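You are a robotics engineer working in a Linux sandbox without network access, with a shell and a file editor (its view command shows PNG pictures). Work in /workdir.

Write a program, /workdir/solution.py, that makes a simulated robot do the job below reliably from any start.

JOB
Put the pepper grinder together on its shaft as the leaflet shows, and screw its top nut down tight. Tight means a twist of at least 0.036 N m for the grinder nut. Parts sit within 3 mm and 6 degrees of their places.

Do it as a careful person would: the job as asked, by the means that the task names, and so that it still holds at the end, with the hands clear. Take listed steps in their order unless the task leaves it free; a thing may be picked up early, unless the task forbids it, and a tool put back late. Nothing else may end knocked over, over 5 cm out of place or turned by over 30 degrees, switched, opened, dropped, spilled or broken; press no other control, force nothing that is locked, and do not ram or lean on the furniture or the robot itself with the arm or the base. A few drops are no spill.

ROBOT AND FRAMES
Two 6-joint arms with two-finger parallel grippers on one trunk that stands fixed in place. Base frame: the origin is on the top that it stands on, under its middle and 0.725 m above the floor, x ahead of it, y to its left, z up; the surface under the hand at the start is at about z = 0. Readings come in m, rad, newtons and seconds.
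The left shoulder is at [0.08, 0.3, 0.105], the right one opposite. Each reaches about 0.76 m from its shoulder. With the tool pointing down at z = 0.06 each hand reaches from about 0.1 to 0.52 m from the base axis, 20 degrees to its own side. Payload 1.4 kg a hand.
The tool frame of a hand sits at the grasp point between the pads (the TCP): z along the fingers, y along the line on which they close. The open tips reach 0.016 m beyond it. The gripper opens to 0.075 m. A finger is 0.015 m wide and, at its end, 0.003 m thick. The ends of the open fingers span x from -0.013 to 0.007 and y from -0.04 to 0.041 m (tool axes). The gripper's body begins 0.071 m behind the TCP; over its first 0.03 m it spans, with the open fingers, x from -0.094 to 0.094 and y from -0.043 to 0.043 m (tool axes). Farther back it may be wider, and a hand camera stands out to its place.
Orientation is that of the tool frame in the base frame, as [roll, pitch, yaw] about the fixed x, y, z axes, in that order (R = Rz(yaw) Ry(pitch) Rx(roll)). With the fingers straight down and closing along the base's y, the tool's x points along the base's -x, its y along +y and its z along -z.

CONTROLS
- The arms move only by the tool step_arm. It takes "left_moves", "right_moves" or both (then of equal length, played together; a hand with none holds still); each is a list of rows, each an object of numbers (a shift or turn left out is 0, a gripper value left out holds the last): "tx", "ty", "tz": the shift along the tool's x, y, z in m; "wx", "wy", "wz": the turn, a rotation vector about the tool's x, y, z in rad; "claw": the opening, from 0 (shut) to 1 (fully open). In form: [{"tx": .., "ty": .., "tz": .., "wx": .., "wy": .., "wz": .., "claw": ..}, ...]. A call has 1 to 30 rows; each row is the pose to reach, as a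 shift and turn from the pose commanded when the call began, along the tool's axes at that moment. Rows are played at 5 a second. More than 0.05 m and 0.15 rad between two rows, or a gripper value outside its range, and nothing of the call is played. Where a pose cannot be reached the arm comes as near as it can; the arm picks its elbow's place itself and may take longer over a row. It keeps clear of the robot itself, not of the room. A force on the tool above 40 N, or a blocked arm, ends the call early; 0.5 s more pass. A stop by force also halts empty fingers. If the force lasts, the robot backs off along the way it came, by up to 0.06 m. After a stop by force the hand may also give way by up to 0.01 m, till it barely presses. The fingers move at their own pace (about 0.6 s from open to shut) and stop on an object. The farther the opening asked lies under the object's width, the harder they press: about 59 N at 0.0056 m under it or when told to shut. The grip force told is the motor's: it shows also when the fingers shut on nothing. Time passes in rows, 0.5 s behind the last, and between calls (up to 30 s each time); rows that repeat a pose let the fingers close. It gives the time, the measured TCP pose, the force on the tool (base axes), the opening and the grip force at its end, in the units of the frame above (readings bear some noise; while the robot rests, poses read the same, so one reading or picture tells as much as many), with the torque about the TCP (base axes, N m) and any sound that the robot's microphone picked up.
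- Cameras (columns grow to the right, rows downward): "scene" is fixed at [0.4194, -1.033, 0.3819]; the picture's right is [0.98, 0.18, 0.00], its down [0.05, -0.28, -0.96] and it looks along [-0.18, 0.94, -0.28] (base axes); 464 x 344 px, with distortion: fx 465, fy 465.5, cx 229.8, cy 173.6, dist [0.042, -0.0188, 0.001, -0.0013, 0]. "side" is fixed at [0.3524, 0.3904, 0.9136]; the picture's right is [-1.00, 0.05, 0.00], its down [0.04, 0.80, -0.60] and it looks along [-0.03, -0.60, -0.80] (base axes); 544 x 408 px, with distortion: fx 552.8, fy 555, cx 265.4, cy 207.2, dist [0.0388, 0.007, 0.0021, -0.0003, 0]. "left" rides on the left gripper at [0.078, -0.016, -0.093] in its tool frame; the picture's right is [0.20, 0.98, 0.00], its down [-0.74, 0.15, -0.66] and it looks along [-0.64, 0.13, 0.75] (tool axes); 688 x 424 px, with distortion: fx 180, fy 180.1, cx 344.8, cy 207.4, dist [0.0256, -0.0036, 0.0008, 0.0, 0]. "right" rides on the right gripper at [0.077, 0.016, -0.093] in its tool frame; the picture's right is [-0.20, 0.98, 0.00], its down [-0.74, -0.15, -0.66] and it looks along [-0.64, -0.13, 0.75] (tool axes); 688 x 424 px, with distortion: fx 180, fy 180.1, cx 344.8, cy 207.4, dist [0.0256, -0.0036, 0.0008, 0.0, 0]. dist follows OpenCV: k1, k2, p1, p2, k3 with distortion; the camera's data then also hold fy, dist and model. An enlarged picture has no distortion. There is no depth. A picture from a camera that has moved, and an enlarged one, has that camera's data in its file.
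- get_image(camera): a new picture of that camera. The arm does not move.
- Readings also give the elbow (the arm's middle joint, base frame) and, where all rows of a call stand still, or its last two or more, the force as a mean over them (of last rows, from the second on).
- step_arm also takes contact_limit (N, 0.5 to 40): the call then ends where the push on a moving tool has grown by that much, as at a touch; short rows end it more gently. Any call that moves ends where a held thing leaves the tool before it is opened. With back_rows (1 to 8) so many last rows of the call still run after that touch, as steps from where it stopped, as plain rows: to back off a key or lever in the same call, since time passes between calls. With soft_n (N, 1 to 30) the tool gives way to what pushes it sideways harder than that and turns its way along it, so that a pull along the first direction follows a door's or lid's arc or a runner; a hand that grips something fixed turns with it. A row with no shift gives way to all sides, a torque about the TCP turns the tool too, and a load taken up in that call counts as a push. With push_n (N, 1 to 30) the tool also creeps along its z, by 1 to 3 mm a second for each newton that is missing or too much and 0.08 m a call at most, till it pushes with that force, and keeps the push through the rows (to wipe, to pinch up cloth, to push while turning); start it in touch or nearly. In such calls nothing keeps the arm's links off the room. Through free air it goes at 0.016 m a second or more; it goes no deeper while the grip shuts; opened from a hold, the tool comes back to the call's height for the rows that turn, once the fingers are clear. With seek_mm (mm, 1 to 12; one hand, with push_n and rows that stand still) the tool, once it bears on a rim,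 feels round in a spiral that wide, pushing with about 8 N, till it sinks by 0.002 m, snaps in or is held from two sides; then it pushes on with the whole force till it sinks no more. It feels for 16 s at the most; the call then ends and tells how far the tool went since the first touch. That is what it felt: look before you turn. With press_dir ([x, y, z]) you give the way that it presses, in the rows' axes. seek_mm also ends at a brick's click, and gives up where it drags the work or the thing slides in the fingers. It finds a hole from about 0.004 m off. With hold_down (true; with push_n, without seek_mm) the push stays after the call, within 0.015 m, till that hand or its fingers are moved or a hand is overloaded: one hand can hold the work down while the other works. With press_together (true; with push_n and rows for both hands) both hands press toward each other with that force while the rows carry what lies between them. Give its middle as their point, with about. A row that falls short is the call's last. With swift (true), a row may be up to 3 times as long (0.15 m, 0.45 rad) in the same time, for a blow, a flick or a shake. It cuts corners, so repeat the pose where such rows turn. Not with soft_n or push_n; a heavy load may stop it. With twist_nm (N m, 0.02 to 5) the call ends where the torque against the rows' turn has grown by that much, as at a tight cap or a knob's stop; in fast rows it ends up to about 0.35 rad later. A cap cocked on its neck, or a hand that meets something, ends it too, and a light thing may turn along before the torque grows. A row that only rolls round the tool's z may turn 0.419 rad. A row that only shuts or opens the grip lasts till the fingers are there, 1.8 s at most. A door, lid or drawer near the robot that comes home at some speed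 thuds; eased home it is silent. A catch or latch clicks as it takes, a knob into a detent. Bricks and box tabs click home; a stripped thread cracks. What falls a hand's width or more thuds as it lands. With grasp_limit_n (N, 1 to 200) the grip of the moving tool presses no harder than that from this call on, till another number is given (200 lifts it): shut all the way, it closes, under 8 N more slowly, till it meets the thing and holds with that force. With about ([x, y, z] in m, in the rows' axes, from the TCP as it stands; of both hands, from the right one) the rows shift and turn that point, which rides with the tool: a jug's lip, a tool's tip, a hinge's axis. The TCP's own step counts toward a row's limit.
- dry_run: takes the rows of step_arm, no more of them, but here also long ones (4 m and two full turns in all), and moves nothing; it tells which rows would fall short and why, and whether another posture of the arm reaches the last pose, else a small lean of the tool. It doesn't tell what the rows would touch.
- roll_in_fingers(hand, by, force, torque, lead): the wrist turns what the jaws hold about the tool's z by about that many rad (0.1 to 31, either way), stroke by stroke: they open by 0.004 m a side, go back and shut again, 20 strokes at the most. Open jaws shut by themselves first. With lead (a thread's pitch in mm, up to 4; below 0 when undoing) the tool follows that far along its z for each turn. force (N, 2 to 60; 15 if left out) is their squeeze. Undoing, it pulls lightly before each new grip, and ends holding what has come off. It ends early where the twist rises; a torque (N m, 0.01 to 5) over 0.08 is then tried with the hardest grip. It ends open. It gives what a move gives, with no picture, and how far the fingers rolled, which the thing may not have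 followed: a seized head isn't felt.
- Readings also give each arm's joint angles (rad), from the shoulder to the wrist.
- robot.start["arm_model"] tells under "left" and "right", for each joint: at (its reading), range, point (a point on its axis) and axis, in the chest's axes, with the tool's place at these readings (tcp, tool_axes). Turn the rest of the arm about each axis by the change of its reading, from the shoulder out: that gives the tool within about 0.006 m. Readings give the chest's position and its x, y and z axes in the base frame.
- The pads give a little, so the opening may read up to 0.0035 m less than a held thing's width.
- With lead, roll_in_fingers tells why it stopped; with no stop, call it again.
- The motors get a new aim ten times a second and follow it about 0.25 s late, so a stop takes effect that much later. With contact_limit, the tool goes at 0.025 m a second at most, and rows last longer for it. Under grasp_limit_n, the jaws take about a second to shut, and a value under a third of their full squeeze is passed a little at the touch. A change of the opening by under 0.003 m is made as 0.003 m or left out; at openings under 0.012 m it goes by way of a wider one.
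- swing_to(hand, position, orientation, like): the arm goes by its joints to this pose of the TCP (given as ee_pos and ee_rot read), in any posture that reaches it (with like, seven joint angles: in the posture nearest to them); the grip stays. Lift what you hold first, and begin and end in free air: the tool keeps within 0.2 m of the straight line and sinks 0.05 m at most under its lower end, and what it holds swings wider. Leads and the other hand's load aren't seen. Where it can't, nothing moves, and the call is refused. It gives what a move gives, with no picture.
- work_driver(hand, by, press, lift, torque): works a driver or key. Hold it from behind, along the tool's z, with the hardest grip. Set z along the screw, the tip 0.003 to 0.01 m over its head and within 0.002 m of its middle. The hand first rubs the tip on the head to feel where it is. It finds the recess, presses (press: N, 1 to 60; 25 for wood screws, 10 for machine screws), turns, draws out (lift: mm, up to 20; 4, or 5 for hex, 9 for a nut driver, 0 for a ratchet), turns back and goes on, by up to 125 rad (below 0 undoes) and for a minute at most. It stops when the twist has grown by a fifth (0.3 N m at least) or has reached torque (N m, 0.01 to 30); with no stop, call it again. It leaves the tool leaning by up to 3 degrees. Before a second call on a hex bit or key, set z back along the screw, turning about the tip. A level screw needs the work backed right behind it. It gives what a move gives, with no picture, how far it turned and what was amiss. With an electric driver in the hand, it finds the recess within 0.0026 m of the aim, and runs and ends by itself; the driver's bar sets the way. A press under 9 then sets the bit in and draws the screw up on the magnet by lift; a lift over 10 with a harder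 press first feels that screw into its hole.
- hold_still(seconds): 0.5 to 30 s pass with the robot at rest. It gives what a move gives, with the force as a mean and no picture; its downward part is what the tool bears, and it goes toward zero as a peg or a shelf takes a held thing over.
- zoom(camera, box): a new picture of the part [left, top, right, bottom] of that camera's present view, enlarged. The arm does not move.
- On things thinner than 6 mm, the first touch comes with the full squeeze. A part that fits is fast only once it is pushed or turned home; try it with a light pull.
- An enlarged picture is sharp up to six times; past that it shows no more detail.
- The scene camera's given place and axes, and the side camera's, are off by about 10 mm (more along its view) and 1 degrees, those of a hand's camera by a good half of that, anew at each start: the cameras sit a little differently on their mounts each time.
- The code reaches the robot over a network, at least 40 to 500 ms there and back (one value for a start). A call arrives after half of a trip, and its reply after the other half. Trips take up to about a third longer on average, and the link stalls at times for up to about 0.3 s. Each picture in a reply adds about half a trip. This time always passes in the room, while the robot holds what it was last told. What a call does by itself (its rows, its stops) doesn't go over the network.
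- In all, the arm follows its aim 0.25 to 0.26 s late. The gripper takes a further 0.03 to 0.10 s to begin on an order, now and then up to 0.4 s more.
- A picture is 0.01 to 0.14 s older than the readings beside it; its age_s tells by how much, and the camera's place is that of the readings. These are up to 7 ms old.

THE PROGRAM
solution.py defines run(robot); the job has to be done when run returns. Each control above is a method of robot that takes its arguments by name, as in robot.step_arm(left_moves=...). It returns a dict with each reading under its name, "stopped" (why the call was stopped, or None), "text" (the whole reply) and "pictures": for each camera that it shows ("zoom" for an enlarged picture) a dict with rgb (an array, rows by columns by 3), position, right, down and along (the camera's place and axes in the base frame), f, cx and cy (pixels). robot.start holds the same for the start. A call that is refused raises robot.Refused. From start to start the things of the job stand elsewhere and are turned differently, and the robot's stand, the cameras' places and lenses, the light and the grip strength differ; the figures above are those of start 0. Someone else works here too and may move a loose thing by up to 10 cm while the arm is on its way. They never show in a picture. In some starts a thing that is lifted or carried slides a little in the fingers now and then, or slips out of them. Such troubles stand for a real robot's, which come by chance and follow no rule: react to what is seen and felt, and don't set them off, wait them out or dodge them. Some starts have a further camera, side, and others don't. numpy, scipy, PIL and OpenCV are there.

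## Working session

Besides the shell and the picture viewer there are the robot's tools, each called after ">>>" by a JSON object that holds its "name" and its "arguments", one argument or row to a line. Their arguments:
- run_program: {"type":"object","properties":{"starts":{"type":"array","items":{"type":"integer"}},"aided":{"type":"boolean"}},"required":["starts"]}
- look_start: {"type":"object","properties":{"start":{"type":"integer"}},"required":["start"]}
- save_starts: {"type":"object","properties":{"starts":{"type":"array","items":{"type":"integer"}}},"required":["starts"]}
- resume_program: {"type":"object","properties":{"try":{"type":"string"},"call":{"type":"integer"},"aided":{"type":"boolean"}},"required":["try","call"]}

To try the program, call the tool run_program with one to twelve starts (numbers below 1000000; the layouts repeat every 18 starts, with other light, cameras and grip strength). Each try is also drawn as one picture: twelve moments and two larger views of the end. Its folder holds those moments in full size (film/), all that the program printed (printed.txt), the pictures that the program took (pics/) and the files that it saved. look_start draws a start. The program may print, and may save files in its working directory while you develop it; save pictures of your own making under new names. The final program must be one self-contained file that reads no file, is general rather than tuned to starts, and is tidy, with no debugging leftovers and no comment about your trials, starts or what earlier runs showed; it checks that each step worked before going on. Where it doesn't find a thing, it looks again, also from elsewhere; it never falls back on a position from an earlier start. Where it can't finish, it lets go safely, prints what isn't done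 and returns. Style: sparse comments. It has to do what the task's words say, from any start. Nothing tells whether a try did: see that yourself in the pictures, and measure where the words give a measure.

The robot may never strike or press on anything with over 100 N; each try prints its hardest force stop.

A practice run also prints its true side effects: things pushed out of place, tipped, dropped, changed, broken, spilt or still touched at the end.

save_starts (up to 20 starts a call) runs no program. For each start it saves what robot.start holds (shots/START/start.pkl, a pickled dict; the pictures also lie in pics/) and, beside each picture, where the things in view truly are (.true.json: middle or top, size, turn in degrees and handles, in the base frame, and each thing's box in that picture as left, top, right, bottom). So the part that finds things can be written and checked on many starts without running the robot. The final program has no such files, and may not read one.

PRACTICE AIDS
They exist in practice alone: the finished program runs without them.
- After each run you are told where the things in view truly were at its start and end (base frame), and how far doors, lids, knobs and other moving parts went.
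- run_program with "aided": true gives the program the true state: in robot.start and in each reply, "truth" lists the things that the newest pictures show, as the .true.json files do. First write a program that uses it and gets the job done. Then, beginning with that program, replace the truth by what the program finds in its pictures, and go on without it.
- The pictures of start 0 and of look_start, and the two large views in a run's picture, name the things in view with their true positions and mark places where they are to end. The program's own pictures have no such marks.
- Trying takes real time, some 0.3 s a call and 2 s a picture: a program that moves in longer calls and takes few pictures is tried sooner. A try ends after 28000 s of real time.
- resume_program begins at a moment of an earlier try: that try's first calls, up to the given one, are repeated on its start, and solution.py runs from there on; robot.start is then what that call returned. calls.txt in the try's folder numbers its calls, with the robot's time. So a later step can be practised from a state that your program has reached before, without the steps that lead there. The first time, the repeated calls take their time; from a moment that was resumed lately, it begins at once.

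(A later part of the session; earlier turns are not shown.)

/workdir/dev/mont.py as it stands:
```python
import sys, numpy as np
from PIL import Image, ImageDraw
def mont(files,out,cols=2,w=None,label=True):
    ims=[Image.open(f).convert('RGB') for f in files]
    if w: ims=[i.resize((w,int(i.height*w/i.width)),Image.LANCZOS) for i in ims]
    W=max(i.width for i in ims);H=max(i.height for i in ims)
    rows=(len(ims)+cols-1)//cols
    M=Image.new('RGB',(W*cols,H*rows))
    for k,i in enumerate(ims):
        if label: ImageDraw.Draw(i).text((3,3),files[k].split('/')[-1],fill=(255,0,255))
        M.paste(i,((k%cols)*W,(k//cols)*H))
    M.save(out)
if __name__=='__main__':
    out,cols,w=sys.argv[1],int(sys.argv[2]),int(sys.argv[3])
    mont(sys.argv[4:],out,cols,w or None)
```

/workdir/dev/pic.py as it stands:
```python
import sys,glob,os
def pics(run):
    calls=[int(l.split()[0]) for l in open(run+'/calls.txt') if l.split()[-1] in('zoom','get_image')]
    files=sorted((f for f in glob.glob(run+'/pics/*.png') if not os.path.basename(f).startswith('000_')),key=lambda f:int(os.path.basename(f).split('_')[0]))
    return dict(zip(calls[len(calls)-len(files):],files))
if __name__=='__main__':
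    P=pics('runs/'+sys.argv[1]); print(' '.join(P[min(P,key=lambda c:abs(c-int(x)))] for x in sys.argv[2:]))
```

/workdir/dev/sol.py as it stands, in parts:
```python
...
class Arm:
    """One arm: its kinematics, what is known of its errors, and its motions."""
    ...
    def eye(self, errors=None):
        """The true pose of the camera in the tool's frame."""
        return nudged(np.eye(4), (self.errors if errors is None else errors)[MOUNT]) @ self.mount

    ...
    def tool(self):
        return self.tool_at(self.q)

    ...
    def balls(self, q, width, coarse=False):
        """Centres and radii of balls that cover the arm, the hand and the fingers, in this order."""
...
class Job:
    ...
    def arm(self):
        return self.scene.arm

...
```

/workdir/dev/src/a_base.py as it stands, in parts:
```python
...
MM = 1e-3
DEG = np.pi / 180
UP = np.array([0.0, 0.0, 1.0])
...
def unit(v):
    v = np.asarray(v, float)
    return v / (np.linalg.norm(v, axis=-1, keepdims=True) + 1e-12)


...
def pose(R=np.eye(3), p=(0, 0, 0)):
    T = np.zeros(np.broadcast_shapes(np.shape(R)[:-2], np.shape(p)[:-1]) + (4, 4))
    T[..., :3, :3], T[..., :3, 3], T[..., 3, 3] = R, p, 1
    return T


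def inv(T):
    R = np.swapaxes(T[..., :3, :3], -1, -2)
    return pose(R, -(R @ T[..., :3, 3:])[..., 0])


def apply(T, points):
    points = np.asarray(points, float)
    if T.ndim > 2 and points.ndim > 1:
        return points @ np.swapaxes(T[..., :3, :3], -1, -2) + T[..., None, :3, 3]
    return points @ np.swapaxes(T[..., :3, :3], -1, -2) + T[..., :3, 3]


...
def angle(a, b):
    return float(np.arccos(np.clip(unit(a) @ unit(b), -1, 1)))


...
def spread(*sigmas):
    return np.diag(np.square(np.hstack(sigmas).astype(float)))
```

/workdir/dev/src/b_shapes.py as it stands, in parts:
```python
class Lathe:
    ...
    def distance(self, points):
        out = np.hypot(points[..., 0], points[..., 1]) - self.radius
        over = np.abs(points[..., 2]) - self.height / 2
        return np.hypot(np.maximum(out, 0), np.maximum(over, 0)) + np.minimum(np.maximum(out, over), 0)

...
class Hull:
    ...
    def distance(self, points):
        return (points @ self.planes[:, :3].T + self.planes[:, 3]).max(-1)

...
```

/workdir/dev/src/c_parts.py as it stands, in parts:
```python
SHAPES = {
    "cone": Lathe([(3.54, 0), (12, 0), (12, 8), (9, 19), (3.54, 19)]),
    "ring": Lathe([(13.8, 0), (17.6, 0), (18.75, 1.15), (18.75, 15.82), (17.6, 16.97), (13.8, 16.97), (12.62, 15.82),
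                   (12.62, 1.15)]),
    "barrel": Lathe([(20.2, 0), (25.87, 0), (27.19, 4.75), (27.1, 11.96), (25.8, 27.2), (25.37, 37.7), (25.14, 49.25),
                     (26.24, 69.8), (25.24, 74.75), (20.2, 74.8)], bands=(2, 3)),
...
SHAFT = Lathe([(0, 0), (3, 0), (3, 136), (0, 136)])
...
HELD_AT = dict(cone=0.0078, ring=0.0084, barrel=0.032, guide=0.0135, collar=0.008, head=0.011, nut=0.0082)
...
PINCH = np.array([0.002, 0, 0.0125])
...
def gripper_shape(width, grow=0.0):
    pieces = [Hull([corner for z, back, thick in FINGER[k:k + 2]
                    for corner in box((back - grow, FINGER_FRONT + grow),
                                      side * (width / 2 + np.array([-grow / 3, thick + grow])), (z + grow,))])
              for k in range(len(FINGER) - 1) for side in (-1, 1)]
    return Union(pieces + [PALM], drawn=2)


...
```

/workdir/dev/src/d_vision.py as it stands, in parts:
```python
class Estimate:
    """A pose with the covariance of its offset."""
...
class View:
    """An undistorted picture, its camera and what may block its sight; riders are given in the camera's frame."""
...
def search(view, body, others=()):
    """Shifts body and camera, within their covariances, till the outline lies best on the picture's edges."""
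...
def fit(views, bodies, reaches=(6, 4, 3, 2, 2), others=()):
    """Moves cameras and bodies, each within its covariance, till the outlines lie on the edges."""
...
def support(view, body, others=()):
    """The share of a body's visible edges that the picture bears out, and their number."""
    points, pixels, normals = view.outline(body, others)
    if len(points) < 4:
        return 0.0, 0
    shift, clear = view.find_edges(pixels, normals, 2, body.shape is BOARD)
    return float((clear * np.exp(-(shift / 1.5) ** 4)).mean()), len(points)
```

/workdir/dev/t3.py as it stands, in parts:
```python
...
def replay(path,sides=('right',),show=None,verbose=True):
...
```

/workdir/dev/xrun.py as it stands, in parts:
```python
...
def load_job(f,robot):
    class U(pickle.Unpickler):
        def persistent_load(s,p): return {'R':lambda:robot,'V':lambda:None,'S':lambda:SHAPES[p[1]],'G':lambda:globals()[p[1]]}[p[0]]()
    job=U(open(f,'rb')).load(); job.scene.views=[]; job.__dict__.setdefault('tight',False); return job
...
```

```bash
cd /workdir && ls runs/026_start85/o_*cone* | tr '\n' ' '; ls runs/026_start85/pics 2>/dev/null | wc -l; ls runs/020_start3/pics 2>/dev/null | wc -l; cat > /tmp/a.py <<'EOF'
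exec(open('/workdir/dev/replay.py').read())
for call in (183,191):
    job=load_job('/workdir/runs/026_start92/state_%04d.pkl'%call,None)
    sc=job.scene; arm=job.arm
    tip=sc.foot.at+[0,0,.068]
    print('tip',tip*1e3,'in tool',apply(inv(arm.tool),tip)*1e3,'eye',arm.eye()[:3,3]*1e3,'lean',angle(arm.tool[:3,2],-UP)/DEG, 'up in tool',arm.tool[2,:3])
    c,r=arm.balls(arm.q,arm.width); d=SHAFT.distance(apply(inv(sc.foot.T),c))-r; k=np.argsort(d)[:3]
    print(d[k]*1e3,apply(inv(arm.tool),c[k])*1e3,r[k]*1e3)
    print('barrel in tool',apply(inv(arm.tool),sc.loose['barrel'].at)*1e3)
for call in (181,189,197):
    import glob
    f='/workdir/runs/026_start92/ev_%04d.pkl'%call
    job=load_job(f,None); sc=job.scene; arm=job.arm; tip=sc.foot.at+[0,0,.068]
    print(call,'in tool',apply(inv(arm.tool),tip)*1e3,'lean',angle(arm.tool[:3,2],-UP)/DEG,'barrel in tool',apply(inv(arm.tool),sc.loose['barrel'].at)*1e3)
EOF
python /tmp/a.py
```

```text
runs/026_start85/o_0100_cone_26.jpg runs/026_start85/o_0100_cone_30.jpg runs/026_start85/o_0100_cone_33.jpg runs/026_start85/o_0100_cone_38.jpg runs/026_start85/o_0100_cone_41.jpg runs/026_start85/o_0100_cone_44.jpg runs/026_start85/o_0105_cone_27.jpg runs/026_start85/o_0105_cone_28.jpg runs/026_start85/o_0105_cone_30.jpg runs/026_start85/o_0105_cone_31.jpg runs/026_start85/o_0105_cone_33.jpg runs/026_start85/o_0105_cone_35.jpg runs/026_start85/o_0105_cone_37.jpg runs/026_start85/o_0105_cone_38.jpg runs/026_start85/o_0105_cone_39.jpg runs/026_start85/o_0110_cone_26.jpg runs/026_start85/o_0110_cone_28.jpg runs/026_start85/o_0110_cone_35.jpg runs/026_start85/o_0110_cone_36.jpg runs/026_start85/o_0110_cone_37.jpg runs/026_start85/o_0110_cone_40.jpg runs/026_start85/o_0110_cone_41.jpg runs/026_start85/o_0114_cone_31.jpg runs/026_start85/o_0114_cone_32.jpg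 runs/026_start85/o_0114_cone_34.jpg runs/026_start85/o_0114_cone_35.jpg runs/026_start85/o_0114_cone_44.jpg runs/026_start85/o_0122_cone_29.jpg runs/026_start85/o_0122_cone_30.jpg runs/026_start85/o_0122_cone_40.jpg runs/026_start85/o_0122_cone_41.jpg runs/026_start85/o_0122_cone_42.jpg runs/026_start85/o_0126_cone_31.jpg runs/026_start85/o_0126_cone_38.jpg 0
0
tip [ 286.51 -127.15  148.  ] in tool [  88.27   29.89 -105.92] eye [ 70.61  14.33 -81.73] lean 22.702261757961015 up in tool [-0.38 -0.06 -0.92]
[ 0.81 28.83 42.29] [[ 78.24  16.04 -90.83]
 [ 53.79  12.84 -95.66]
 [ 39.12  10.91 -98.56]] [17.  8.  8.]
barrel in tool [-49.86   5.92  59.86]
tip [ 286.51 -127.15  148.  ] in tool [  87.94   27.93 -103.73] eye [ 70.56  14.32 -81.7 ] lean 23.558652821577795 up in tool [-0.4  -0.03 -0.92]
[-1.4  27.29 41.13] [[ 78.19  16.03 -90.79]
 [ 53.75  12.82 -95.64]
 [ 39.09  10.9  -98.54]] [17.  8.  8.]
barrel in tool [-47.93   2.95  64.02]
181 in tool [  91.97   31.31 -110.15] lean 36.71645233485047 barrel in tool [-1.79 -1.18 83.03]
189 in tool [  90.98   30.44 -108.14] lean 36.159845687628795 barrel in tool [-4.39 -1.67 84.23]
197 in tool [  90.95  -18.3  -117.91] lean 37.61294646013484 barrel in tool [-1.25  1.09 77.92]
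```

```bash
cd /workdir && cat > /tmp/a.py <<'EOF'
exec(open('/workdir/dev/replay.py').read())
import glob
for d in sorted(glob.glob('/workdir/runs/02[06]_start*')):
    f=sorted(glob.glob(d+'/state_*.pkl'))[-1]
    job=load_job(f,None)
    print(d[-11:],*[ '%s -> %s |'%(np.round(a.mount[:3,3]*1e3),np.round(a.eye()[:3,3]*1e3)) for a in job.scene.arms])
EOF
python /tmp/a.py; python dev/mont.py /tmp/m.png 2 600 runs/026_start85/o_0100_cone_44.jpg runs/026_start85/o_0105_cone_39.jpg runs/026_start85/o_0110_cone_41.jpg runs/026_start85/o_0114_cone_44.jpg
```

```text
020_start12 [ 77.  16. -93.] -> [ 83.  15. -91.] | [ 77. -17. -94.] -> [ 78. -18. -95.] |
020_start13 [ 77.  16. -93.] -> [ 76.  12. -96.] | [ 77. -17. -93.] -> [ 78. -17. -91.] |
020_start14 [ 77.  16. -93.] -> [ 79.  12. -90.] | [ 77. -17. -94.] -> [ 71. -19. -90.] |
020_start15 [ 77.  16. -93.] -> [ 75.  14. -96.] | [ 78. -17. -93.] -> [ 76. -17. -90.] |
/020_start3 [ 77.  16. -94.] -> [ 77.  13. -95.] | [ 77. -17. -94.] -> [  80.  -18. -101.] |
/020_start6 [ 77.  15. -93.] -> [ 78.  17. -86.] | [ 78. -17. -93.] -> [ 78. -18. -95.] |
/020_start8 [ 77.  15. -93.] -> [ 81.  18. -93.] | [ 78. -17. -93.] -> [ 82. -18. -84.] |
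/020_start9 [ 77.  16. -93.] -> [ 82.  16. -93.] | [ 77. -17. -94.] -> [ 77. -17. -83.] |
026_start85 [ 77.  16. -93.] -> [ 78.  18. -97.] | [ 77. -17. -94.] -> [ 71. -18. -86.] |
026_start88 [ 77.  16. -93.] -> [ 77.  16. -87.] | [ 78. -17. -94.] -> [ 82. -16. -87.] |
026_start89 [ 77.  16. -93.] -> [ 77.  11. -94.] | [ 77. -17. -93.] -> [ 84. -14. -98.] |
026_start90 [ 77.  16. -94.] -> [ 73.  16. -91.] | [ 78. -17. -94.] -> [ 74. -13. -90.] |
026_start91 [ 77.  16. -93.] -> [ 82.  17. -92.] | [ 78. -17. -94.] -> [ 82. -13. -89.] |
026_start92 [ 77.  16. -93.] -> [ 71.  14. -82.] | [ 78. -17. -94.] -> [ 72. -19. -84.] |
026_start96 [ 78.  16. -93.] -> [ 81.  15. -96.] | [ 77. -17. -94.] -> [ 68. -13. -89.] |
026_start97 [ 77.  16. -94.] -> [ 80.  15. -90.] | [ 77. -17. -93.] -> [ 76. -15. -94.] |
```

View /tmp/m.png

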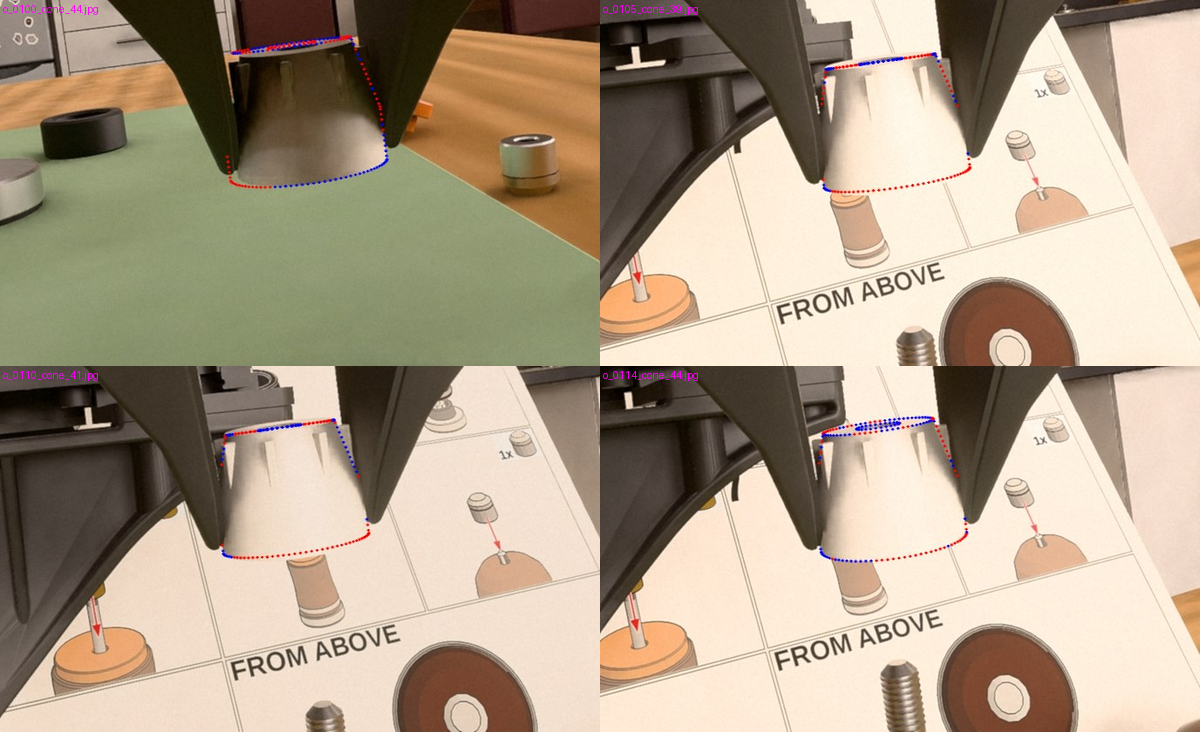

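```bash
cd /workdir && sed -n '8,47p' runs/026_start85/log.txt | grep -v "clock: \|== step" | cut -c1-220; echo; grep -h "cone" runs/02[06]_start*/log.txt | grep "found\|track" | cut -c1-120 | awk '{print}' | grep track | sed 's/  */ /g' | paste - - | cut -c1-200
```

```text
  35   found head [633.73 186.4   27.4 ] tilt 0 err [ 2.04  0.76 -0.6 ] | truth [0.633, 0.189, 0.028] y-112.0 t0 share 0.68
  43   found barrel [406.82 143.44  49.4 ] tilt 0 err [ 0.88  0.14 -0.6 ] | truth [0.407, 0.148, 0.05] y-142.0 t0 share 0.78
  51   found ring [552.57  31.37  20.48] tilt 0 err [ 1.95  0.21 -0.51] | truth [0.551, 0.035, 0.021] y-104.0 t0 share 0.75
  58   found cone [277.53 -26.5   21.5 ] tilt 0 err [-0.42 -0.02 -0.5 ] | truth [0.278, -0.021, 0.022] y29.0 t0 share 0.67
  66   found collar [339.19  64.94  19.95] tilt 0 err [ 1.78  0.06 -0.05] | truth [0.338, 0.07, 0.02] y36.0 t0 share 0.65
  73   nothing for nut [280.34 243.54   8.2 ] truth at [ 411.53 -122.68    9.  ]
  79   nothing for nut [397.34 244.24   8.2 ] truth at [ 411.53 -122.68    9.  ]
  86   found nut [ 411.98 -123.      8.2 ] tilt 180 err [ 0.45 -0.32 -0.8 ] | truth [0.411, -0.118, 0.009] y-132.0 t180 share 0.69
  86   grip right lean 45
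  90   look 0.76/137 [-2.98 -0.19  0.7   0.14  0.01  0.41]
  91   track cone 0.75 moved [-1.2 -0.2 -0.5] err [-1.6 -0.2 -1. ]
  93   track cone 0.75 moved [ 0.7 -0.5 -0.1] err [-0.9 -0.7 -1.1]
  98   closed 22.8 34 N
 100    load 0.47/23 d[-0.6 -2.4 -0.7] 2.2deg
 100   mount score 0.60 lean 48 slide 7
 105 !! trouble <run_path>.Trouble: the part is not to be seen between the fingers width 22.8 shares [0.17, 0.16, 0.14, 0.14, 0.14, 0.14, 0.14, 0.13] None | truth [0.452, 0.072, 0.182] y100.0 t3
 106   mount score 0.60 lean 48 slide 12
 110 !! trouble <run_path>.Trouble: the part is not to be seen between the fingers width 22.8 shares [0.17, 0.17, 0.15, 0.18, 0.15, 0.15, 0.16, 0.16] None | truth [0.45, 0.073, 0.183] y106.0 t3
 111   mount score 0.60 lean 48 slide 12
 115   watch [  3.5   2.3 140.7] true [  3.   2. 140.] tilt [-0.6 -2.5] 3 load 0.45/23 d[-3.2 -1.4  4.6] 3.0deg foot 0.78/437 0.70/76 d[0.2 0.7] cam[-0.4 -0.5  1.3]
 123   watch [  0.    0.1 122.8] true [  0.   0. 122.] tilt [ 0.1 -0.4] 1 load 0.55/23 d[-0.1 -0.   0.1] 0.1deg foot 0.77/568 0.84/106 d[ 0.1 -0.2] cam[ 0.2  0.2 -0.1]
 125   probe off [-0.2  0.1  1.3] [ 0.1 -0.3 -0.1] lift 118.7 F [-2.0, -0.9, -1.4]
 127   watch [ -0.5  -0.7 119. ] true [  0.   0. 119.] tilt [-0.2 -0.6] 1 load 0.53/23 d[ 0.1 -0.  -0.1] 0.0deg foot 0.76/571 0.87/97 d[0.3 0.4] cam[-0.1 -0.3  0.1]
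 138    foot 0.75/539 0.76/656 d[-0.4  0.3] cam[-0.1  0.   0.7]
 138   measure cone above -0.0 beside 0.4 aslant 0.3 [0.54] | truth [0.45, 0.07, 0.036] y100.0 t0 foot [0.45, 0.07, 0.08] y0.0 t0

 78 track cone 0.78 moved [-0.2 0.7 -0.5] err [0.3 0.7 0. ]	 80 track cone 0.67 moved [-0.5 0.1 1.1] err [-0.2 0.8 1.1]
 74 track cone 0.73 moved [-0.9 -0.1 -0.5] err [-1.3 -0.5 -1. ]	 76 track cone 0.79 moved [ 0.7 -0.4 -0.4] err [-0.6 -0.9 -1.5]
 74 track cone 0.75 moved [-0.1 -0.1 -0.7] err [-0.2 0.2 -1.2]	 76 track cone 0.68 moved [ 0.6 -0. -0. ] err [ 0.5 0.2 -1.2]
 79 track cone 0.73 moved [ 0.5 0.4 -0.3] err [-0.4 1.2 -0.8]	 81 track cone 0.79 moved [ 0.4 -0.8 0.7] err [-0. 0.4 -0.1]
 81 track cone 0.75 moved [ 0.8 -1. -0.5] err [ 0.6 -1. -1. ]	 83 track cone 0.78 moved [-0.4 -1.3 0.3] err [ 0.2 -2.3 -0.6]
 75 track cone 0.67 moved [-0.1 -0.2 -0.3] err [-0.3 -0.1 -0.8]	 77 track cone 0.60 moved [-1. 1.1 -0.2] err [-1.3 1. -1.1]
 79 track cone 0.71 moved [-0.4 0.2 0.1] err [-0.7 0.3 -0.4]	 81 track cone 0.65 moved [ 0.5 -0.1 -0.5] err [-0.2 0.2 -1. ]
 81 track cone 0.75 moved [-0.4 -1.2 -0.9] err [-0.6 -0.8 -1.4]	 83 track cone 0.69 moved [ 0.2 -0.5 -0.3] err [-0.4 -1.2 -1.7]
 91 track cone 0.75 moved [-1.2 -0.2 -0.5] err [-1.6 -0.2 -1. ]	 93 track cone 0.75 moved [ 0.7 -0.5 -0.1] err [-0.9 -0.7 -1.1]
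 77 track cone 0.71 moved [ 0.9 -0.6 -0.3] err [ 0.2 -0.1 -0.8]	 79 track cone 0.72 moved [ 0.6 1.2 -0.3] err [ 0.8 1.1 -1.1]
 77 track cone 0.73 moved [-1.6 -0.6 -0.6] err [-1.6 -0.4 -1.1]	 79 track cone 0.76 moved [-0.8 1. -0.2] err [-2.4 0.6 -1.3]
 81 track cone 0.72 moved [-0.9 -0.9 0.1] err [-0.3 -0.9 -0.4]	 83 track cone 0.73 moved [-0.3 0.8 0.2] err [-0.6 -0.2 -0.2]
 77 track cone 0.72 moved [ 1.2 -1.1 0.2] err [ 0.6 -1.5 -0.3]	 79 track cone 0.71 moved [ 0.2 -1.9 -0. ] err [ 0.8 -3.4 -0.4]
 78 track cone 0.78 moved [ 0.2 -0.8 -0.4] err [-0.3 -0.1 -0.9]	 80 track cone 0.72 moved [-0.6 0.9 0.1] err [-0.9 0.8 -0.8]
 71 track cone 0.72 moved [ 0.9 0.3 -0.3] err [ 1. 0.1 -0.8]	 73 track cone 0.76 moved [ 0.8 -0.8 -0.1] err [ 1.8 -0.7 -0.9]
 75 track cone 0.73 moved [ 0.8 -0.4 -0.6] err [ 0.7 -0.7 -1.1]	 77 track cone 0.76 moved [ 0.6 -0.9 -0.2] err [ 1.4 -1.6 -1.3]
```

```bash
cd /workdir && cat dev/src/d_vision.py
```

```text
class Estimate:
    """A pose with the covariance of its offset."""

    def __init__(self, T, cov=None, shape=None):
        self.T, self.cov, self.shape = T, cov, shape

    @property
    def at(self):
        return self.T[:3, 3]

    @property
    def axis(self):
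        return self.T[:3, 2]

    def copy(self, cov=None):
        return Estimate(self.T, self.cov if cov is None else cov, self.shape)


def camera_pose(picture):
    axes = np.array([picture["right"], picture["down"], picture["along"]]).T
    return pose(Rotation.from_matrix(axes).as_matrix(), picture["position"])


def sample(image, pixels):
    flat = pixels.reshape(-1, pixels.shape[-2], 2).astype(np.float32)
    values = cv2.remap(image, flat, None, cv2.INTER_LINEAR, borderMode=cv2.BORDER_REPLICATE)
    return values.reshape(pixels.shape[:-1] + image.shape[2:])


class View:
    """An undistorted picture, its camera and what may block its sight; riders are given in the camera's frame."""

    def __init__(self, picture, camera, blockers=(), riders=()):
        self.camera, self.blockers, self.riders = camera, list(blockers), list(riders)
        self.f = np.array([picture["f"], picture.get("fy", picture["f"])], float)
        self.c = np.array([picture["cx"], picture["cy"]], float) - 0.5
        self.rgb = np.ascontiguousarray(picture["rgb"], np.uint8)
        self.size = np.array(self.rgb.shape[1::-1])
        self.bulge = 0.0
        if picture.get("dist") is not None:
            self.bulge = max(picture["dist"][0], 0)
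            K = np.array([[self.f[0], 0, self.c[0]], [0, self.f[1], self.c[1]], [0, 0, 1]])
            maps = cv2.initUndistortRectifyMap(K, np.array(picture["dist"], float), None, K,
                                               tuple(self.size), cv2.CV_32FC1)
            self.rgb = cv2.remap(self.rgb, *maps, cv2.INTER_CUBIC, borderMode=cv2.BORDER_REPLICATE)
        root = np.sqrt(cv2.GaussianBlur(self.rgb.astype(np.float32), (0, 0), 0.8) / 255 + 0.02)
        light = root.mean(2, keepdims=True)
        self.tones = np.dstack([light, 2 * (root - light)])
        self.green = np.log(root[..., 1:2] / root[..., :1])

    def reduced(self, factor):
        rgb = cv2.resize(self.rgb, None, fx=factor, fy=factor, interpolation=cv2.INTER_AREA)
        (f, fy), (cx, cy) = self.f * factor, (self.c + 0.5) * factor
        return View(dict(rgb=rgb, f=f, fy=fy, cx=cx, cy=cy), self.camera, self.blockers, self.riders)

    def project(self, points):
        local = apply(inv(self.camera.T), points)
        return self.c + self.f * local[..., :2] / np.maximum(local[..., 2:], 1e-3)

    def rays(self, pixels):
        flat = (np.asarray(pixels, float) - self.c) / self.f
        return unit(np.concatenate([flat, np.ones_like(flat[..., :1])], -1) @ self.camera.T[:3, :3].T)

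    def shows(self, points, border=3):
        pixels = self.project(points) - self.c
        pixels = self.c + pixels * (1 + self.bulge * ((pixels / self.f) ** 2).sum(-1, keepdims=True))
        seen = ((pixels > border) & (pixels < self.size - 1 - border)).all(-1)
        return seen & ((points - self.camera.at) @ self.camera.axis > 0.02)

    def scale(self, point):
        """Pixels per metre at that point."""
        return self.f[0] / max((point - self.camera.at) @ self.camera.axis, 0.03)

    def unblocked(self, points, others):
        seen = self.shows(points)
        for other in [*others, *(Estimate(self.camera.T @ r.T, None, r.shape) for r in self.riders)]:
            back = inv(other.T)
            if seen.any():
                seen[seen] = ~other.shape.hides(apply(back, points[seen]), apply(back, self.camera.at))
        return seen

    def outline(self, body, others=(), gap=4.0):
        """The visible edges of a body: points in space, their pixels and the normals there."""
        eye = apply(inv(body.T), self.camera.at)
        points, tangents, outward = body.shape.edges(eye, gap / self.scale(body.at))
        points, R = apply(body.T, points), body.T[:3, :3]
        seen = self.unblocked(points, [b for b in (*others, *self.blockers) if b is not body])
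        points, tangents, outward = points[seen], tangents[seen] @ R.T, outward[seen] @ R.T
        pixels = self.project(points)
        normals = unit(self.project(points + 1e-4 * tangents) - pixels)[:, ::-1] * [1, -1]
        side = ((self.project(points + 1e-4 * outward) - pixels) * normals).sum(1)
        return points, pixels, normals * np.where(side < 0, -1, 1)[:, None]

    def slopes(self, points, normals):
        """How far each point's pixel goes along its normal as the point moves along the world's axes."""
        local = apply(inv(self.camera.T), points)
        slope = normals * self.f / local[:, 2:]
        return np.c_[slope, -(slope * local[:, :2]).sum(1) / local[:, 2]] @ self.camera.T[:3, :3].T

    @cached_property
    def edge_maps(self):
        """For eight directions, how clear an edge lies near each pixel."""
        gx, gy = (cv2.Sobel(self.tones, cv2.CV_32F, k, 1 - k, scale=1 / 8) for k in (1, 0))
        xx, xy, yy = (cv2.GaussianBlur((a * b).sum(2), (0, 0), 0.7) for a, b in ((gx, gx), (gx, gy), (gy, gy)))
        turns = np.arange(8, dtype=np.float32) * np.pi / 8
        across = [np.sqrt(np.abs(xx * np.cos(a) ** 2 + xy * np.sin(2 * a) + yy * np.sin(a) ** 2)) for a in turns]
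        net = [np.maximum(across[k] - 2 * across[k - 4] - 0.002, 0) for k in range(8)]
        near = [cv2.GaussianBlur(cv2.dilate(n / (n + 0.012), np.ones((3, 3))), (0, 0), 1.0) for n in net]
        return (255 * np.array(near)).astype(np.uint8)

    def clarity(self, pixels, normals):
        """How clear an edge with these normals lies near each pixel (0 to 1)."""
        bins = np.round(np.arctan2(normals[..., 1], normals[..., 0]) * 8 / np.pi).astype(int) % 8
        x, y = np.moveaxis(np.clip(np.round(pixels), 0, self.size - 1).astype(int), -1, 0)
        return self.edge_maps[bins, y, x] / np.float32(255)

    def matches(self, pixels, normals, reach):
        """How well an outline lies on edges after each shift within reach; no direction outweighs the others."""
        maps = np.pad(self.edge_maps, ((0, 0), (reach, reach), (reach, reach)))
        bins = np.round(np.arctan2(normals[:, 1], normals[:, 0]) * 8 / np.pi).astype(int) % 8
        weights = np.float32(1 / np.maximum(np.bincount(bins, minlength=8), len(bins) / 6 + 1))[bins]
        score = np.zeros((2 * reach + 1,) * 2, np.float32)
        for k, weight, (x, y) in zip(bins, weights, np.round(pixels).astype(int)):
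            score += weight * maps[k, y:y + 2 * reach + 1, x:x + 2 * reach + 1]
        return score / (255 * weights.sum() + 1e-6)

    def colours(self, points):
        """The logarithms of green over red, of green over blue and of green itself where these points show."""
        r, g, b = np.moveaxis(np.log(sample(cv2.blur(self.rgb, (2, 2)), self.project(points) + 0.5) + np.float32(5)), -1, 0)
        return np.stack([g - r, g - b, g], -1)

    def contrast(self, pixels, normals, reach, green):
        """How strongly an edge shows at each step along the normals; with green, only one that ends it."""
        steps = np.arange(-reach - 1.5, reach + 1.6, 0.5)
        line = pixels[:, None] + steps[:, None] * normals[:, None]
        aside = normals[:, None, ::-1] * [1.5, -1.5]
        left, middle, right = (sample(self.green if green else self.tones, line + k * aside) for k in (-1, 0, 1))
        mean = (left + middle + right) / 3
        fall = (mean[:, :-4] - mean[:, 4:]) / 2
        across = fall[..., 0] if green else np.linalg.norm(fall, axis=2)
        along = np.linalg.norm(left - right, axis=2)[:, 2:-2] / 3
        return steps[2:-2], across, along

    def find_edges(self, pixels, normals, reach, green=False):
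        """The shift to the likeliest edge along each normal, and how clear that edge is (0 to 1)."""
        steps, across, along = self.contrast(pixels, normals, reach, green)
        before, here, after = across[:, :-2], across[:, 1:-1], across[:, 2:]
        net = np.maximum(here - 1.5 * along[:, 1:-1] - 0.002, 0)
        clear = net / (net + 0.008) * ((here >= before) & (here > after))
        best = (clear * np.exp(-0.7 * (steps[1:-1] / reach) ** 2)).argmax(1)
        pick = (np.arange(len(best)), best)
        fine = (after - before)[pick] / np.maximum((2 * here - before - after)[pick], 1e-9) / 4
        return steps[1:-1][best] + np.clip(fine, -0.25, 0.25), clear[pick]


def search(view, body, others=()):
    """Shifts body and camera, within their covariances, till the outline lies best on the picture's edges."""
    points, pixels, normals = view.outline(body, others)
    if len(points) < 8:
        return
    middle = points.mean(0)
    slope = view.slopes(np.tile(middle, (2, 1)), np.eye(2))
    free = [(e, sign * np.c_[slope, np.cross(middle - e.at, slope)])
            for e, sign in ((body, 1), (view.camera, -1)) if e.cov is not None]
    play = sum(J @ e.cov @ J.T for e, J in free) + 9 * np.eye(2)
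    reach = int(min(3.5 * np.sqrt(play.diagonal().max()), 150))
    shifts = np.dstack(np.meshgrid(*[np.arange(-reach, reach + 1)] * 2))
    score = view.matches(pixels, normals, reach) - 0.008 * ((shifts @ np.linalg.inv(play)) * shifts).sum(2)
    best = shifts[np.unravel_index(score.argmax(), score.shape)]
    for e, J in free:
        e.T = nudged(e.T, e.cov @ J.T @ np.linalg.solve(play, best))


def fit(views, bodies, reaches=(6, 4, 3, 2, 2), others=()):
    """Moves cameras and bodies, each within its covariance, till the outlines lie on the edges."""
    free = [e for e in dict.fromkeys([v.camera for v in views] + list(bodies)) if e.cov is not None]
    slot = {e: slice(6 * k, 6 * k + 6) for k, e in enumerate(free)}
    origin = [e.T for e in free]
    prior = np.zeros((6 * len(free),) * 2)
    for e in free:
        prior[slot[e], slot[e]] = np.linalg.inv(e.cov + spread([1e-5] * 6))
    information = prior
    for reach in reaches:
        rows, shifts, weights = [], [], []
        for view in views:
            for body in bodies:
                points, pixels, normals = view.outline(body, (*bodies, *others))
                if len(points) < 4:
                    continue
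                shift, clear = view.find_edges(pixels, normals, reach, body.shape is BOARD)
                slope = view.slopes(points, normals)
                J = np.zeros((len(points), len(prior)))
                for e, sign in ((body, 1), (view.camera, -1)):
                    if e in slot:
                        J[:, slot[e]] = sign * np.c_[slope, np.cross(points - e.at, slope)]
                rows.append(J)
                shifts.append(shift)
                weights.append(clear ** 2 * min(1, 40 / len(points)) / 0.4 ** 2)
        if not rows:
            break
        J, shift, weight = np.vstack(rows), np.hstack(shifts), np.hstack(weights)
        pull = prior @ np.hstack([offset(T, e.T) for T, e in zip(origin, free)])
        step = np.zeros(len(prior))
        for width in np.geomspace(reach, max(reach / 5, 0.5), 5):
            robust = weight / (1 + ((shift - J @ step) / width) ** 2) ** 2
            information = prior + (J.T * robust) @ J
            step = np.linalg.solve(information, pull + J.T @ (robust * shift))
        for e in free:
            e.T = nudged(e.T, step[slot[e]])
    cov = np.linalg.inv(information)
    for e in free:
        e.cov = cov[slot[e], slot[e]]


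def follow(view, body, cov, others=()):
    """Finds a body near where it was, taking the camera's pose as given. Returns its support."""
    view = copy.copy(view)
    view.camera = Estimate(view.camera.T)
    body.cov = cov
    search(view, body, others)
    fit([view], [body], (6, 4, 3, 2, 2), others)
    return support(view, body, others)[0]


def support(view, body, others=()):
    """The share of a body's visible edges that the picture bears out, and their number."""
    points, pixels, normals = view.outline(body, others)
    if len(points) < 4:
        return 0.0, 0
    shift, clear = view.find_edges(pixels, normals, 2, body.shape is BOARD)
    return float((clear * np.exp(-(shift / 1.5) ** 4)).mean()), len(points)
```

```bash
cd /workdir && cat > /tmp/a.py <<'EOF'
exec(open('/workdir/dev/replay.py').read())
import glob
for d in ('026_start96','026_start92','026_start85'):
    last=None
    for f in sorted(glob.glob('/workdir/runs/'+d+'/state_*.pkl'))[:40]:
        job=load_job(f,None)
        e=np.round(np.array([a.eye()[:3,3] for a in job.scene.arms])*1e3,1)
        if last is None or np.abs(e-last).max()>.7: print(d,f[-8:-4],e[0],e[1],'sig',*[np.round(np.sqrt(a.cov.diagonal()[24:27])*1e3,1) for a in job.scene.arms]); last=e
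for k,call in (('ev',316),('state',318),('ev',344)):
    job=load_job('/workdir/runs/026_start96/%s_%04d.pkl'%(k,call),None); sc=job.scene; arm=job.arm
    B=inv(sc.board.T)
    print(call,'pinch',apply(B@arm.tool,PINCH)*1e3,'front corner',apply(B@arm.tool,[[.0065,s*(arm.width/2+.0015),.016] for s in(-1,1)])*1e3,'collar',apply(B,sc.loose['collar'].at)*1e3)
EOF
python /tmp/a.py; sed -n '/^class Hull/,/^class /p' dev/src/b_shapes.py | grep -A14 "def hides"
```

```text
026_start96 0014 [ 80.5  15.2 -95.9] [ 71.4 -15.1 -93.4] sig [0.4 0.3 0.7] [0.5 0.5 1. ]
026_start96 0141 [ 80.7  14.7 -96. ] [ 70.1 -14.7 -91.2] sig [0.4 0.3 0.6] [0.5 0.4 0.9]
026_start96 0208 [ 80.7  14.7 -96. ] [ 69.6 -14.3 -90.3] sig [0.4 0.3 0.6] [0.4 0.4 0.8]
026_start96 0318 [ 80.7  14.7 -96. ] [ 69.  -13.6 -89.5] sig [0.4 0.3 0.6] [0.4 0.4 0.7]
026_start96 0393 [ 80.7  14.7 -95.9] [ 68.3 -13.4 -88.8] sig [0.4 0.3 0.6] [0.4 0.3 0.7]
026_start92 0014 [ 73.4  15.3 -85.4] [ 71.7 -18.8 -83.6] sig [0.6 0.5 1. ] [0.4 0.3 0.6]
026_start92 0028 [ 72.4  15.  -84.3] [ 71.7 -18.8 -83.6] sig [0.5 0.4 0.9] [0.4 0.3 0.6]
026_start92 0042 [ 71.6  14.9 -83.3] [ 71.7 -18.8 -83.6] sig [0.5 0.4 0.8] [0.4 0.3 0.6]
026_start92 0056 [ 71.2  14.7 -82.6] [ 71.7 -18.8 -83.6] sig [0.4 0.4 0.7] [0.4 0.3 0.6]
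026_start92 0174 [ 70.7  14.4 -81.8] [ 71.7 -18.8 -83.6] sig [0.4 0.3 0.6] [0.4 0.3 0.6]
026_start85 0015 [ 77.8  18.1 -96.1] [ 74.6 -19.7 -90.7] sig [0.5 0.3 0.9] [0.5 0.5 1. ]
026_start85 0248 [ 77.9  17.8 -96.6] [ 72.8 -19.2 -88.1] sig [0.4 0.3 0.7] [0.5 0.4 0.8]
026_start85 0364 [ 77.9  17.8 -96.6] [ 71.8 -18.5 -87. ] sig [0.4 0.3 0.7] [0.4 0.4 0.7]
316 pinch [-182.5   148.88   42.62] front corner [[-167.39  142.06   37.62]
 [-199.04  150.3    37.68]] collar [-174.08  160.49    7.95]
318 pinch [-176.5   156.02   16.99] front corner [[-161.4   149.23   11.94]
 [-193.02  157.55   12.03]] collar [-174.99  158.52    8.82]
344 pinch [-176.37  155.5    14.62] front corner [[-161.38  148.66    9.6 ]
 [-192.8   156.98    9.69]] collar [-174.81  158.12    9.14]
    def hides(self, points, eye):
        a = points @ self.planes[:, :3].T + self.planes[:, 3] + 0.2 * MM
        b = eye @ self.planes[:, :3].T + self.planes[:, 3] + 0.2 * MM
        t = a / np.where(np.abs(a - b) < 1e-12, 1e-12, a - b)
        enter, leave = np.where(a > 0, t, 0).max(-1), np.where(b > 0, t, 1).min(-1)
        return (enter < leave) & ~((a > 0) & (b > 0)).any(-1)

    def edges(self, eye, gap):
        front = self.faces[..., :3] @ eye + self.faces[..., 3] > 0
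        rim = np.flatnonzero(front[:, 0] != front[:, 1])
        span = self.ends[:, 1] - self.ends[:, 0]
        counts = np.round(np.linalg.norm(span[rim], axis=1) / gap).astype(int)
        i = np.repeat(rim, counts)
        along = np.hstack([(np.arange(n) + 0.5) / max(n, 1) for n in counts] + [[]])
        return self.ends[i, 0] + along[:, None] * span[i], unit(span[i]), self.faces[i, :, :3].sum(1)
```

>>> {"name": "save_starts", "arguments": {
  "starts": [96,92,85]
}}

```text
shots/96: start.pkl, pics/000_scene.true.json, pics/000_right.true.json, pics/000_left.true.json, pics/000_side.true.json
shots/92: start.pkl, pics/000_scene.true.json, pics/000_right.true.json, pics/000_left.true.json, pics/000_side.true.json
shots/85: start.pkl, pics/000_scene.true.json, pics/000_right.true.json, pics/000_left.true.json, pics/000_side.true.json
```

```bash
cd /workdir && cat > dev/t30.py <<'EOF'
exec(open('/workdir/dev/replay.py').read())
class Rb: pass
ff=Arm.find_fingers; Arm.find_fingers=lambda s,p:None
for st in map(int,sys.argv[1:]):
    r=Rb(); r.start=pickle.load(open(f'/workdir/shots/{st}/start.pkl','rb'))
    for side in ('right','left'):
        arm=Arm(r,side); out=[]
        view=View(arm.lens,Estimate(arm.eye())); ray=unit(PINCH*.0+[-.01,0,-.01]-arm.eye()[:3,3])
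        for d in (0,-12,-8,-4,4,8,12):
            f=Estimate(pose(p=ray*d*MM),spread([0.004]*3,[1e-4]*3),gripper_shape(arm.width))
            search(view,f); fit([view],[f],(4,3,2,2,2)); out.append('%s %.2f'%(np.round((arm.eye()[:3,3]-f.at)*1e3).astype(int),support(view,f)[0]))
        print(st,side[0],' | '.join(out))
EOF
python dev/t30.py 96 92 85 3 6 8 9 14; cat > /tmp/a.py <<'EOF'
exec(open('/workdir/dev/replay.py').read())
import glob
for d in sorted(glob.glob('/workdir/runs/026_start*')):
    out=[]
    for f in sorted(glob.glob(d+'/state_*.pkl')):
        job=load_job(f,None); a=job.arm
        if a.load and not job.upset:
            n=job.todo[0]; p=apply(a.load.T,(HELD_AT[n]-SHAPES[n].height/2)*UP)-PINCH
            out.append('%s%s%s'%(a.side[0],n[:3],np.round(p*1e3).astype(int)))
    print(d[-2:],*out[:10])
EOF
python /tmp/a.py
```

```text
96 r [ 81  15 -96] 0.89 | [ 81  15 -96] 0.89 | [ 81  15 -96] 0.89 | [ 81  15 -96] 0.89 | [ 81  15 -96] 0.88 | [ 81  15 -96] 0.88 | [ 81  15 -96] 0.88
96 l [ 71 -15 -94] 0.56 | [ 67 -11 -86] 0.84 | [ 67 -11 -86] 0.84 | [ 71 -15 -93] 0.56 | [  75  -18 -101] 0.48 | [  76  -18 -101] 0.49 | [  81  -23 -112] 0.51
92 r [ 75  16 -88] 0.51 | [ 70  12 -79] 0.88 | [ 70  12 -79] 0.88 | [ 75  16 -87] 0.51 | [ 80  20 -95] 0.47 | [ 89  23 -94] 0.41 | [ 91  24 -97] 0.41
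92 l [ 72 -19 -83] 0.78 | [ 72 -19 -83] 0.78 | [ 72 -19 -83] 0.78 | [ 72 -19 -83] 0.78 | [ 77 -23 -92] 0.42 | [  82  -16 -100] 0.41 | [  85  -15 -105] 0.40
85 r [ 78  17 -96] 0.71 | [ 76  18 -90] 0.53 | [ 78  17 -95] 0.70 | [ 78  17 -95] 0.70 | [ 78  17 -96] 0.70 | [ 79  17 -96] 0.71 | [  83   16 -102] 0.55
85 l [ 75 -20 -90] 0.57 | [ 70 -16 -83] 0.77 | [ 70 -16 -83] 0.77 | [ 75 -20 -90] 0.57 | [ 75 -20 -90] 0.56 | [ 79 -23 -98] 0.49 | [ 79 -24 -98] 0.49
3 r [ 76  13 -95] 0.89 | [ 77  10 -81] 0.42 | [ 76  13 -94] 0.89 | [ 76  13 -94] 0.89 | [ 76  13 -95] 0.89 | [ 76  13 -95] 0.89 | [  82   11 -105] 0.53
3 l [  80  -18 -102] 0.74 | [  80  -18 -101] 0.73 | [  80  -18 -102] 0.74 | [  80  -18 -102] 0.74 | [  80  -18 -102] 0.74 | [  80  -18 -102] 0.73 | [  80  -18 -102] 0.73
6 r [ 78  18 -85] 0.80 | [ 78  18 -85] 0.80 | [ 78  18 -85] 0.80 | [ 78  18 -85] 0.80 | [ 78  18 -85] 0.79 | [ 83  16 -94] 0.53 | [ 84  16 -95] 0.52
6 l [ 78 -18 -95] 0.87 | [ 78 -18 -95] 0.87 | [ 78 -18 -95] 0.87 | [ 78 -18 -95] 0.87 | [ 78 -18 -95] 0.87 | [ 78 -18 -95] 0.87 | [  82  -22 -102] 0.57
8 r [ 80  17 -92] 0.88 | [ 80  17 -92] 0.88 | [ 80  17 -92] 0.88 | [ 80  17 -92] 0.88 | [ 80  17 -92] 0.88 | [ 80  17 -92] 0.88 | [ 80  17 -93] 0.88
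8 l [ 82 -18 -84] 0.54 | [ 81 -18 -83] 0.53 | [ 81 -18 -83] 0.53 | [ 81 -18 -83] 0.54 | [ 82 -18 -84] 0.54 | [ 82 -18 -84] 0.53 | [ 86 -17 -90] 0.41
9 r [ 82  15 -91] 0.86 | [ 82  15 -91] 0.86 | [ 82  15 -91] 0.86 | [ 82  15 -91] 0.86 | [ 82  15 -91] 0.86 | [ 82  15 -91] 0.86 | [ 82  15 -91] 0.86
9 l [ 77 -17 -83] 0.82 | [ 77 -17 -82] 0.82 | [ 77 -17 -83] 0.82 | [ 77 -17 -83] 0.82 | [ 83 -21 -92] 0.47 | [ 83 -21 -92] 0.47 | [ 87 -24 -97] 0.42
14 r [ 80  12 -88] 0.79 | [ 80  12 -88] 0.80 | [ 80  12 -88] 0.80 | [ 80  12 -88] 0.79 | [ 80  12 -88] 0.80 | [ 84  10 -95] 0.65 | [ 84  10 -95] 0.64
14 l [ 71 -19 -89] 0.89 | [ 71 -19 -89] 0.89 | [ 71 -19 -89] 0.89 | [ 71 -19 -89] 0.89 | [ 75 -23 -99] 0.54 | [ 75 -23 -99] 0.54 | [  80  -16 -104] 0.49
85 rcon[ 2  2 -3] rcon[ 2  2 -3] rcon[ 2  2 -3] rrin[0 0 0] lbar[ 1 -2 -1] lgui[ 1 -2  3] lgui[ 0 -1  0] lcol[ 1 -1 -1] lhea[ 4 -1  1] lnut[ 0 -2 -1]
88 rcon[ 1  0 -1] rrin[0 0 0] rbar[-2  0 -2] rbar[ 0  0 -1] rgui[0 0 0] rcol[ 1  0 -1] rhea[1 0 1] rnut[0 0 0]
89 rcon[ 0  0 -1] rrin[-1  0 -1] rbar[-1  0 -1] rgui[ 1  0 -1] rcol[-1  0  0] lhea[ 0  0 -1] lnut[1 0 0]
90 rcon[0 0 0] rrin[ 0  0 -2] rbar[-1  0 -2] rgui[-1  0  0] rcol[-1  0  0] rhea[ 0  0 -1] rnut[0 0 1]
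91 rcon[0 0 0] rrin[0 0 0] rbar[ 0  0 -1] rgui[0 0 0] rcol[ 0  0 -1] rhea[ 1  0 -1] rnut[1 0 0]
92 rcon[ 0  1 -1] rrin[1 1 0] rbar[-1  1 -1] rgui[-1  1  0] rcol[0 1 0] rhea[0 1 0] rnut[0 1 0]
96 rcon[ 2  0 -1] lrin[ 0 -3  1] lbar[ 0 -2 -1] lgui[ 0 -2 -1] lcol[ 2 -5 44] lcol[ 2 -5 45] lcol[ 2 -5 45] lcol[ 2 -5 45] lcol[ 2 -5 45] lcol[ 2 -5 45]
97 rcon[ 0  0 -1] rrin[1 0 0] rbar[1 0 0] rgui[1 0 0] rcol[ 0  0 -1] rhea[2 0 0] rnut[ 0  0 -1]
```

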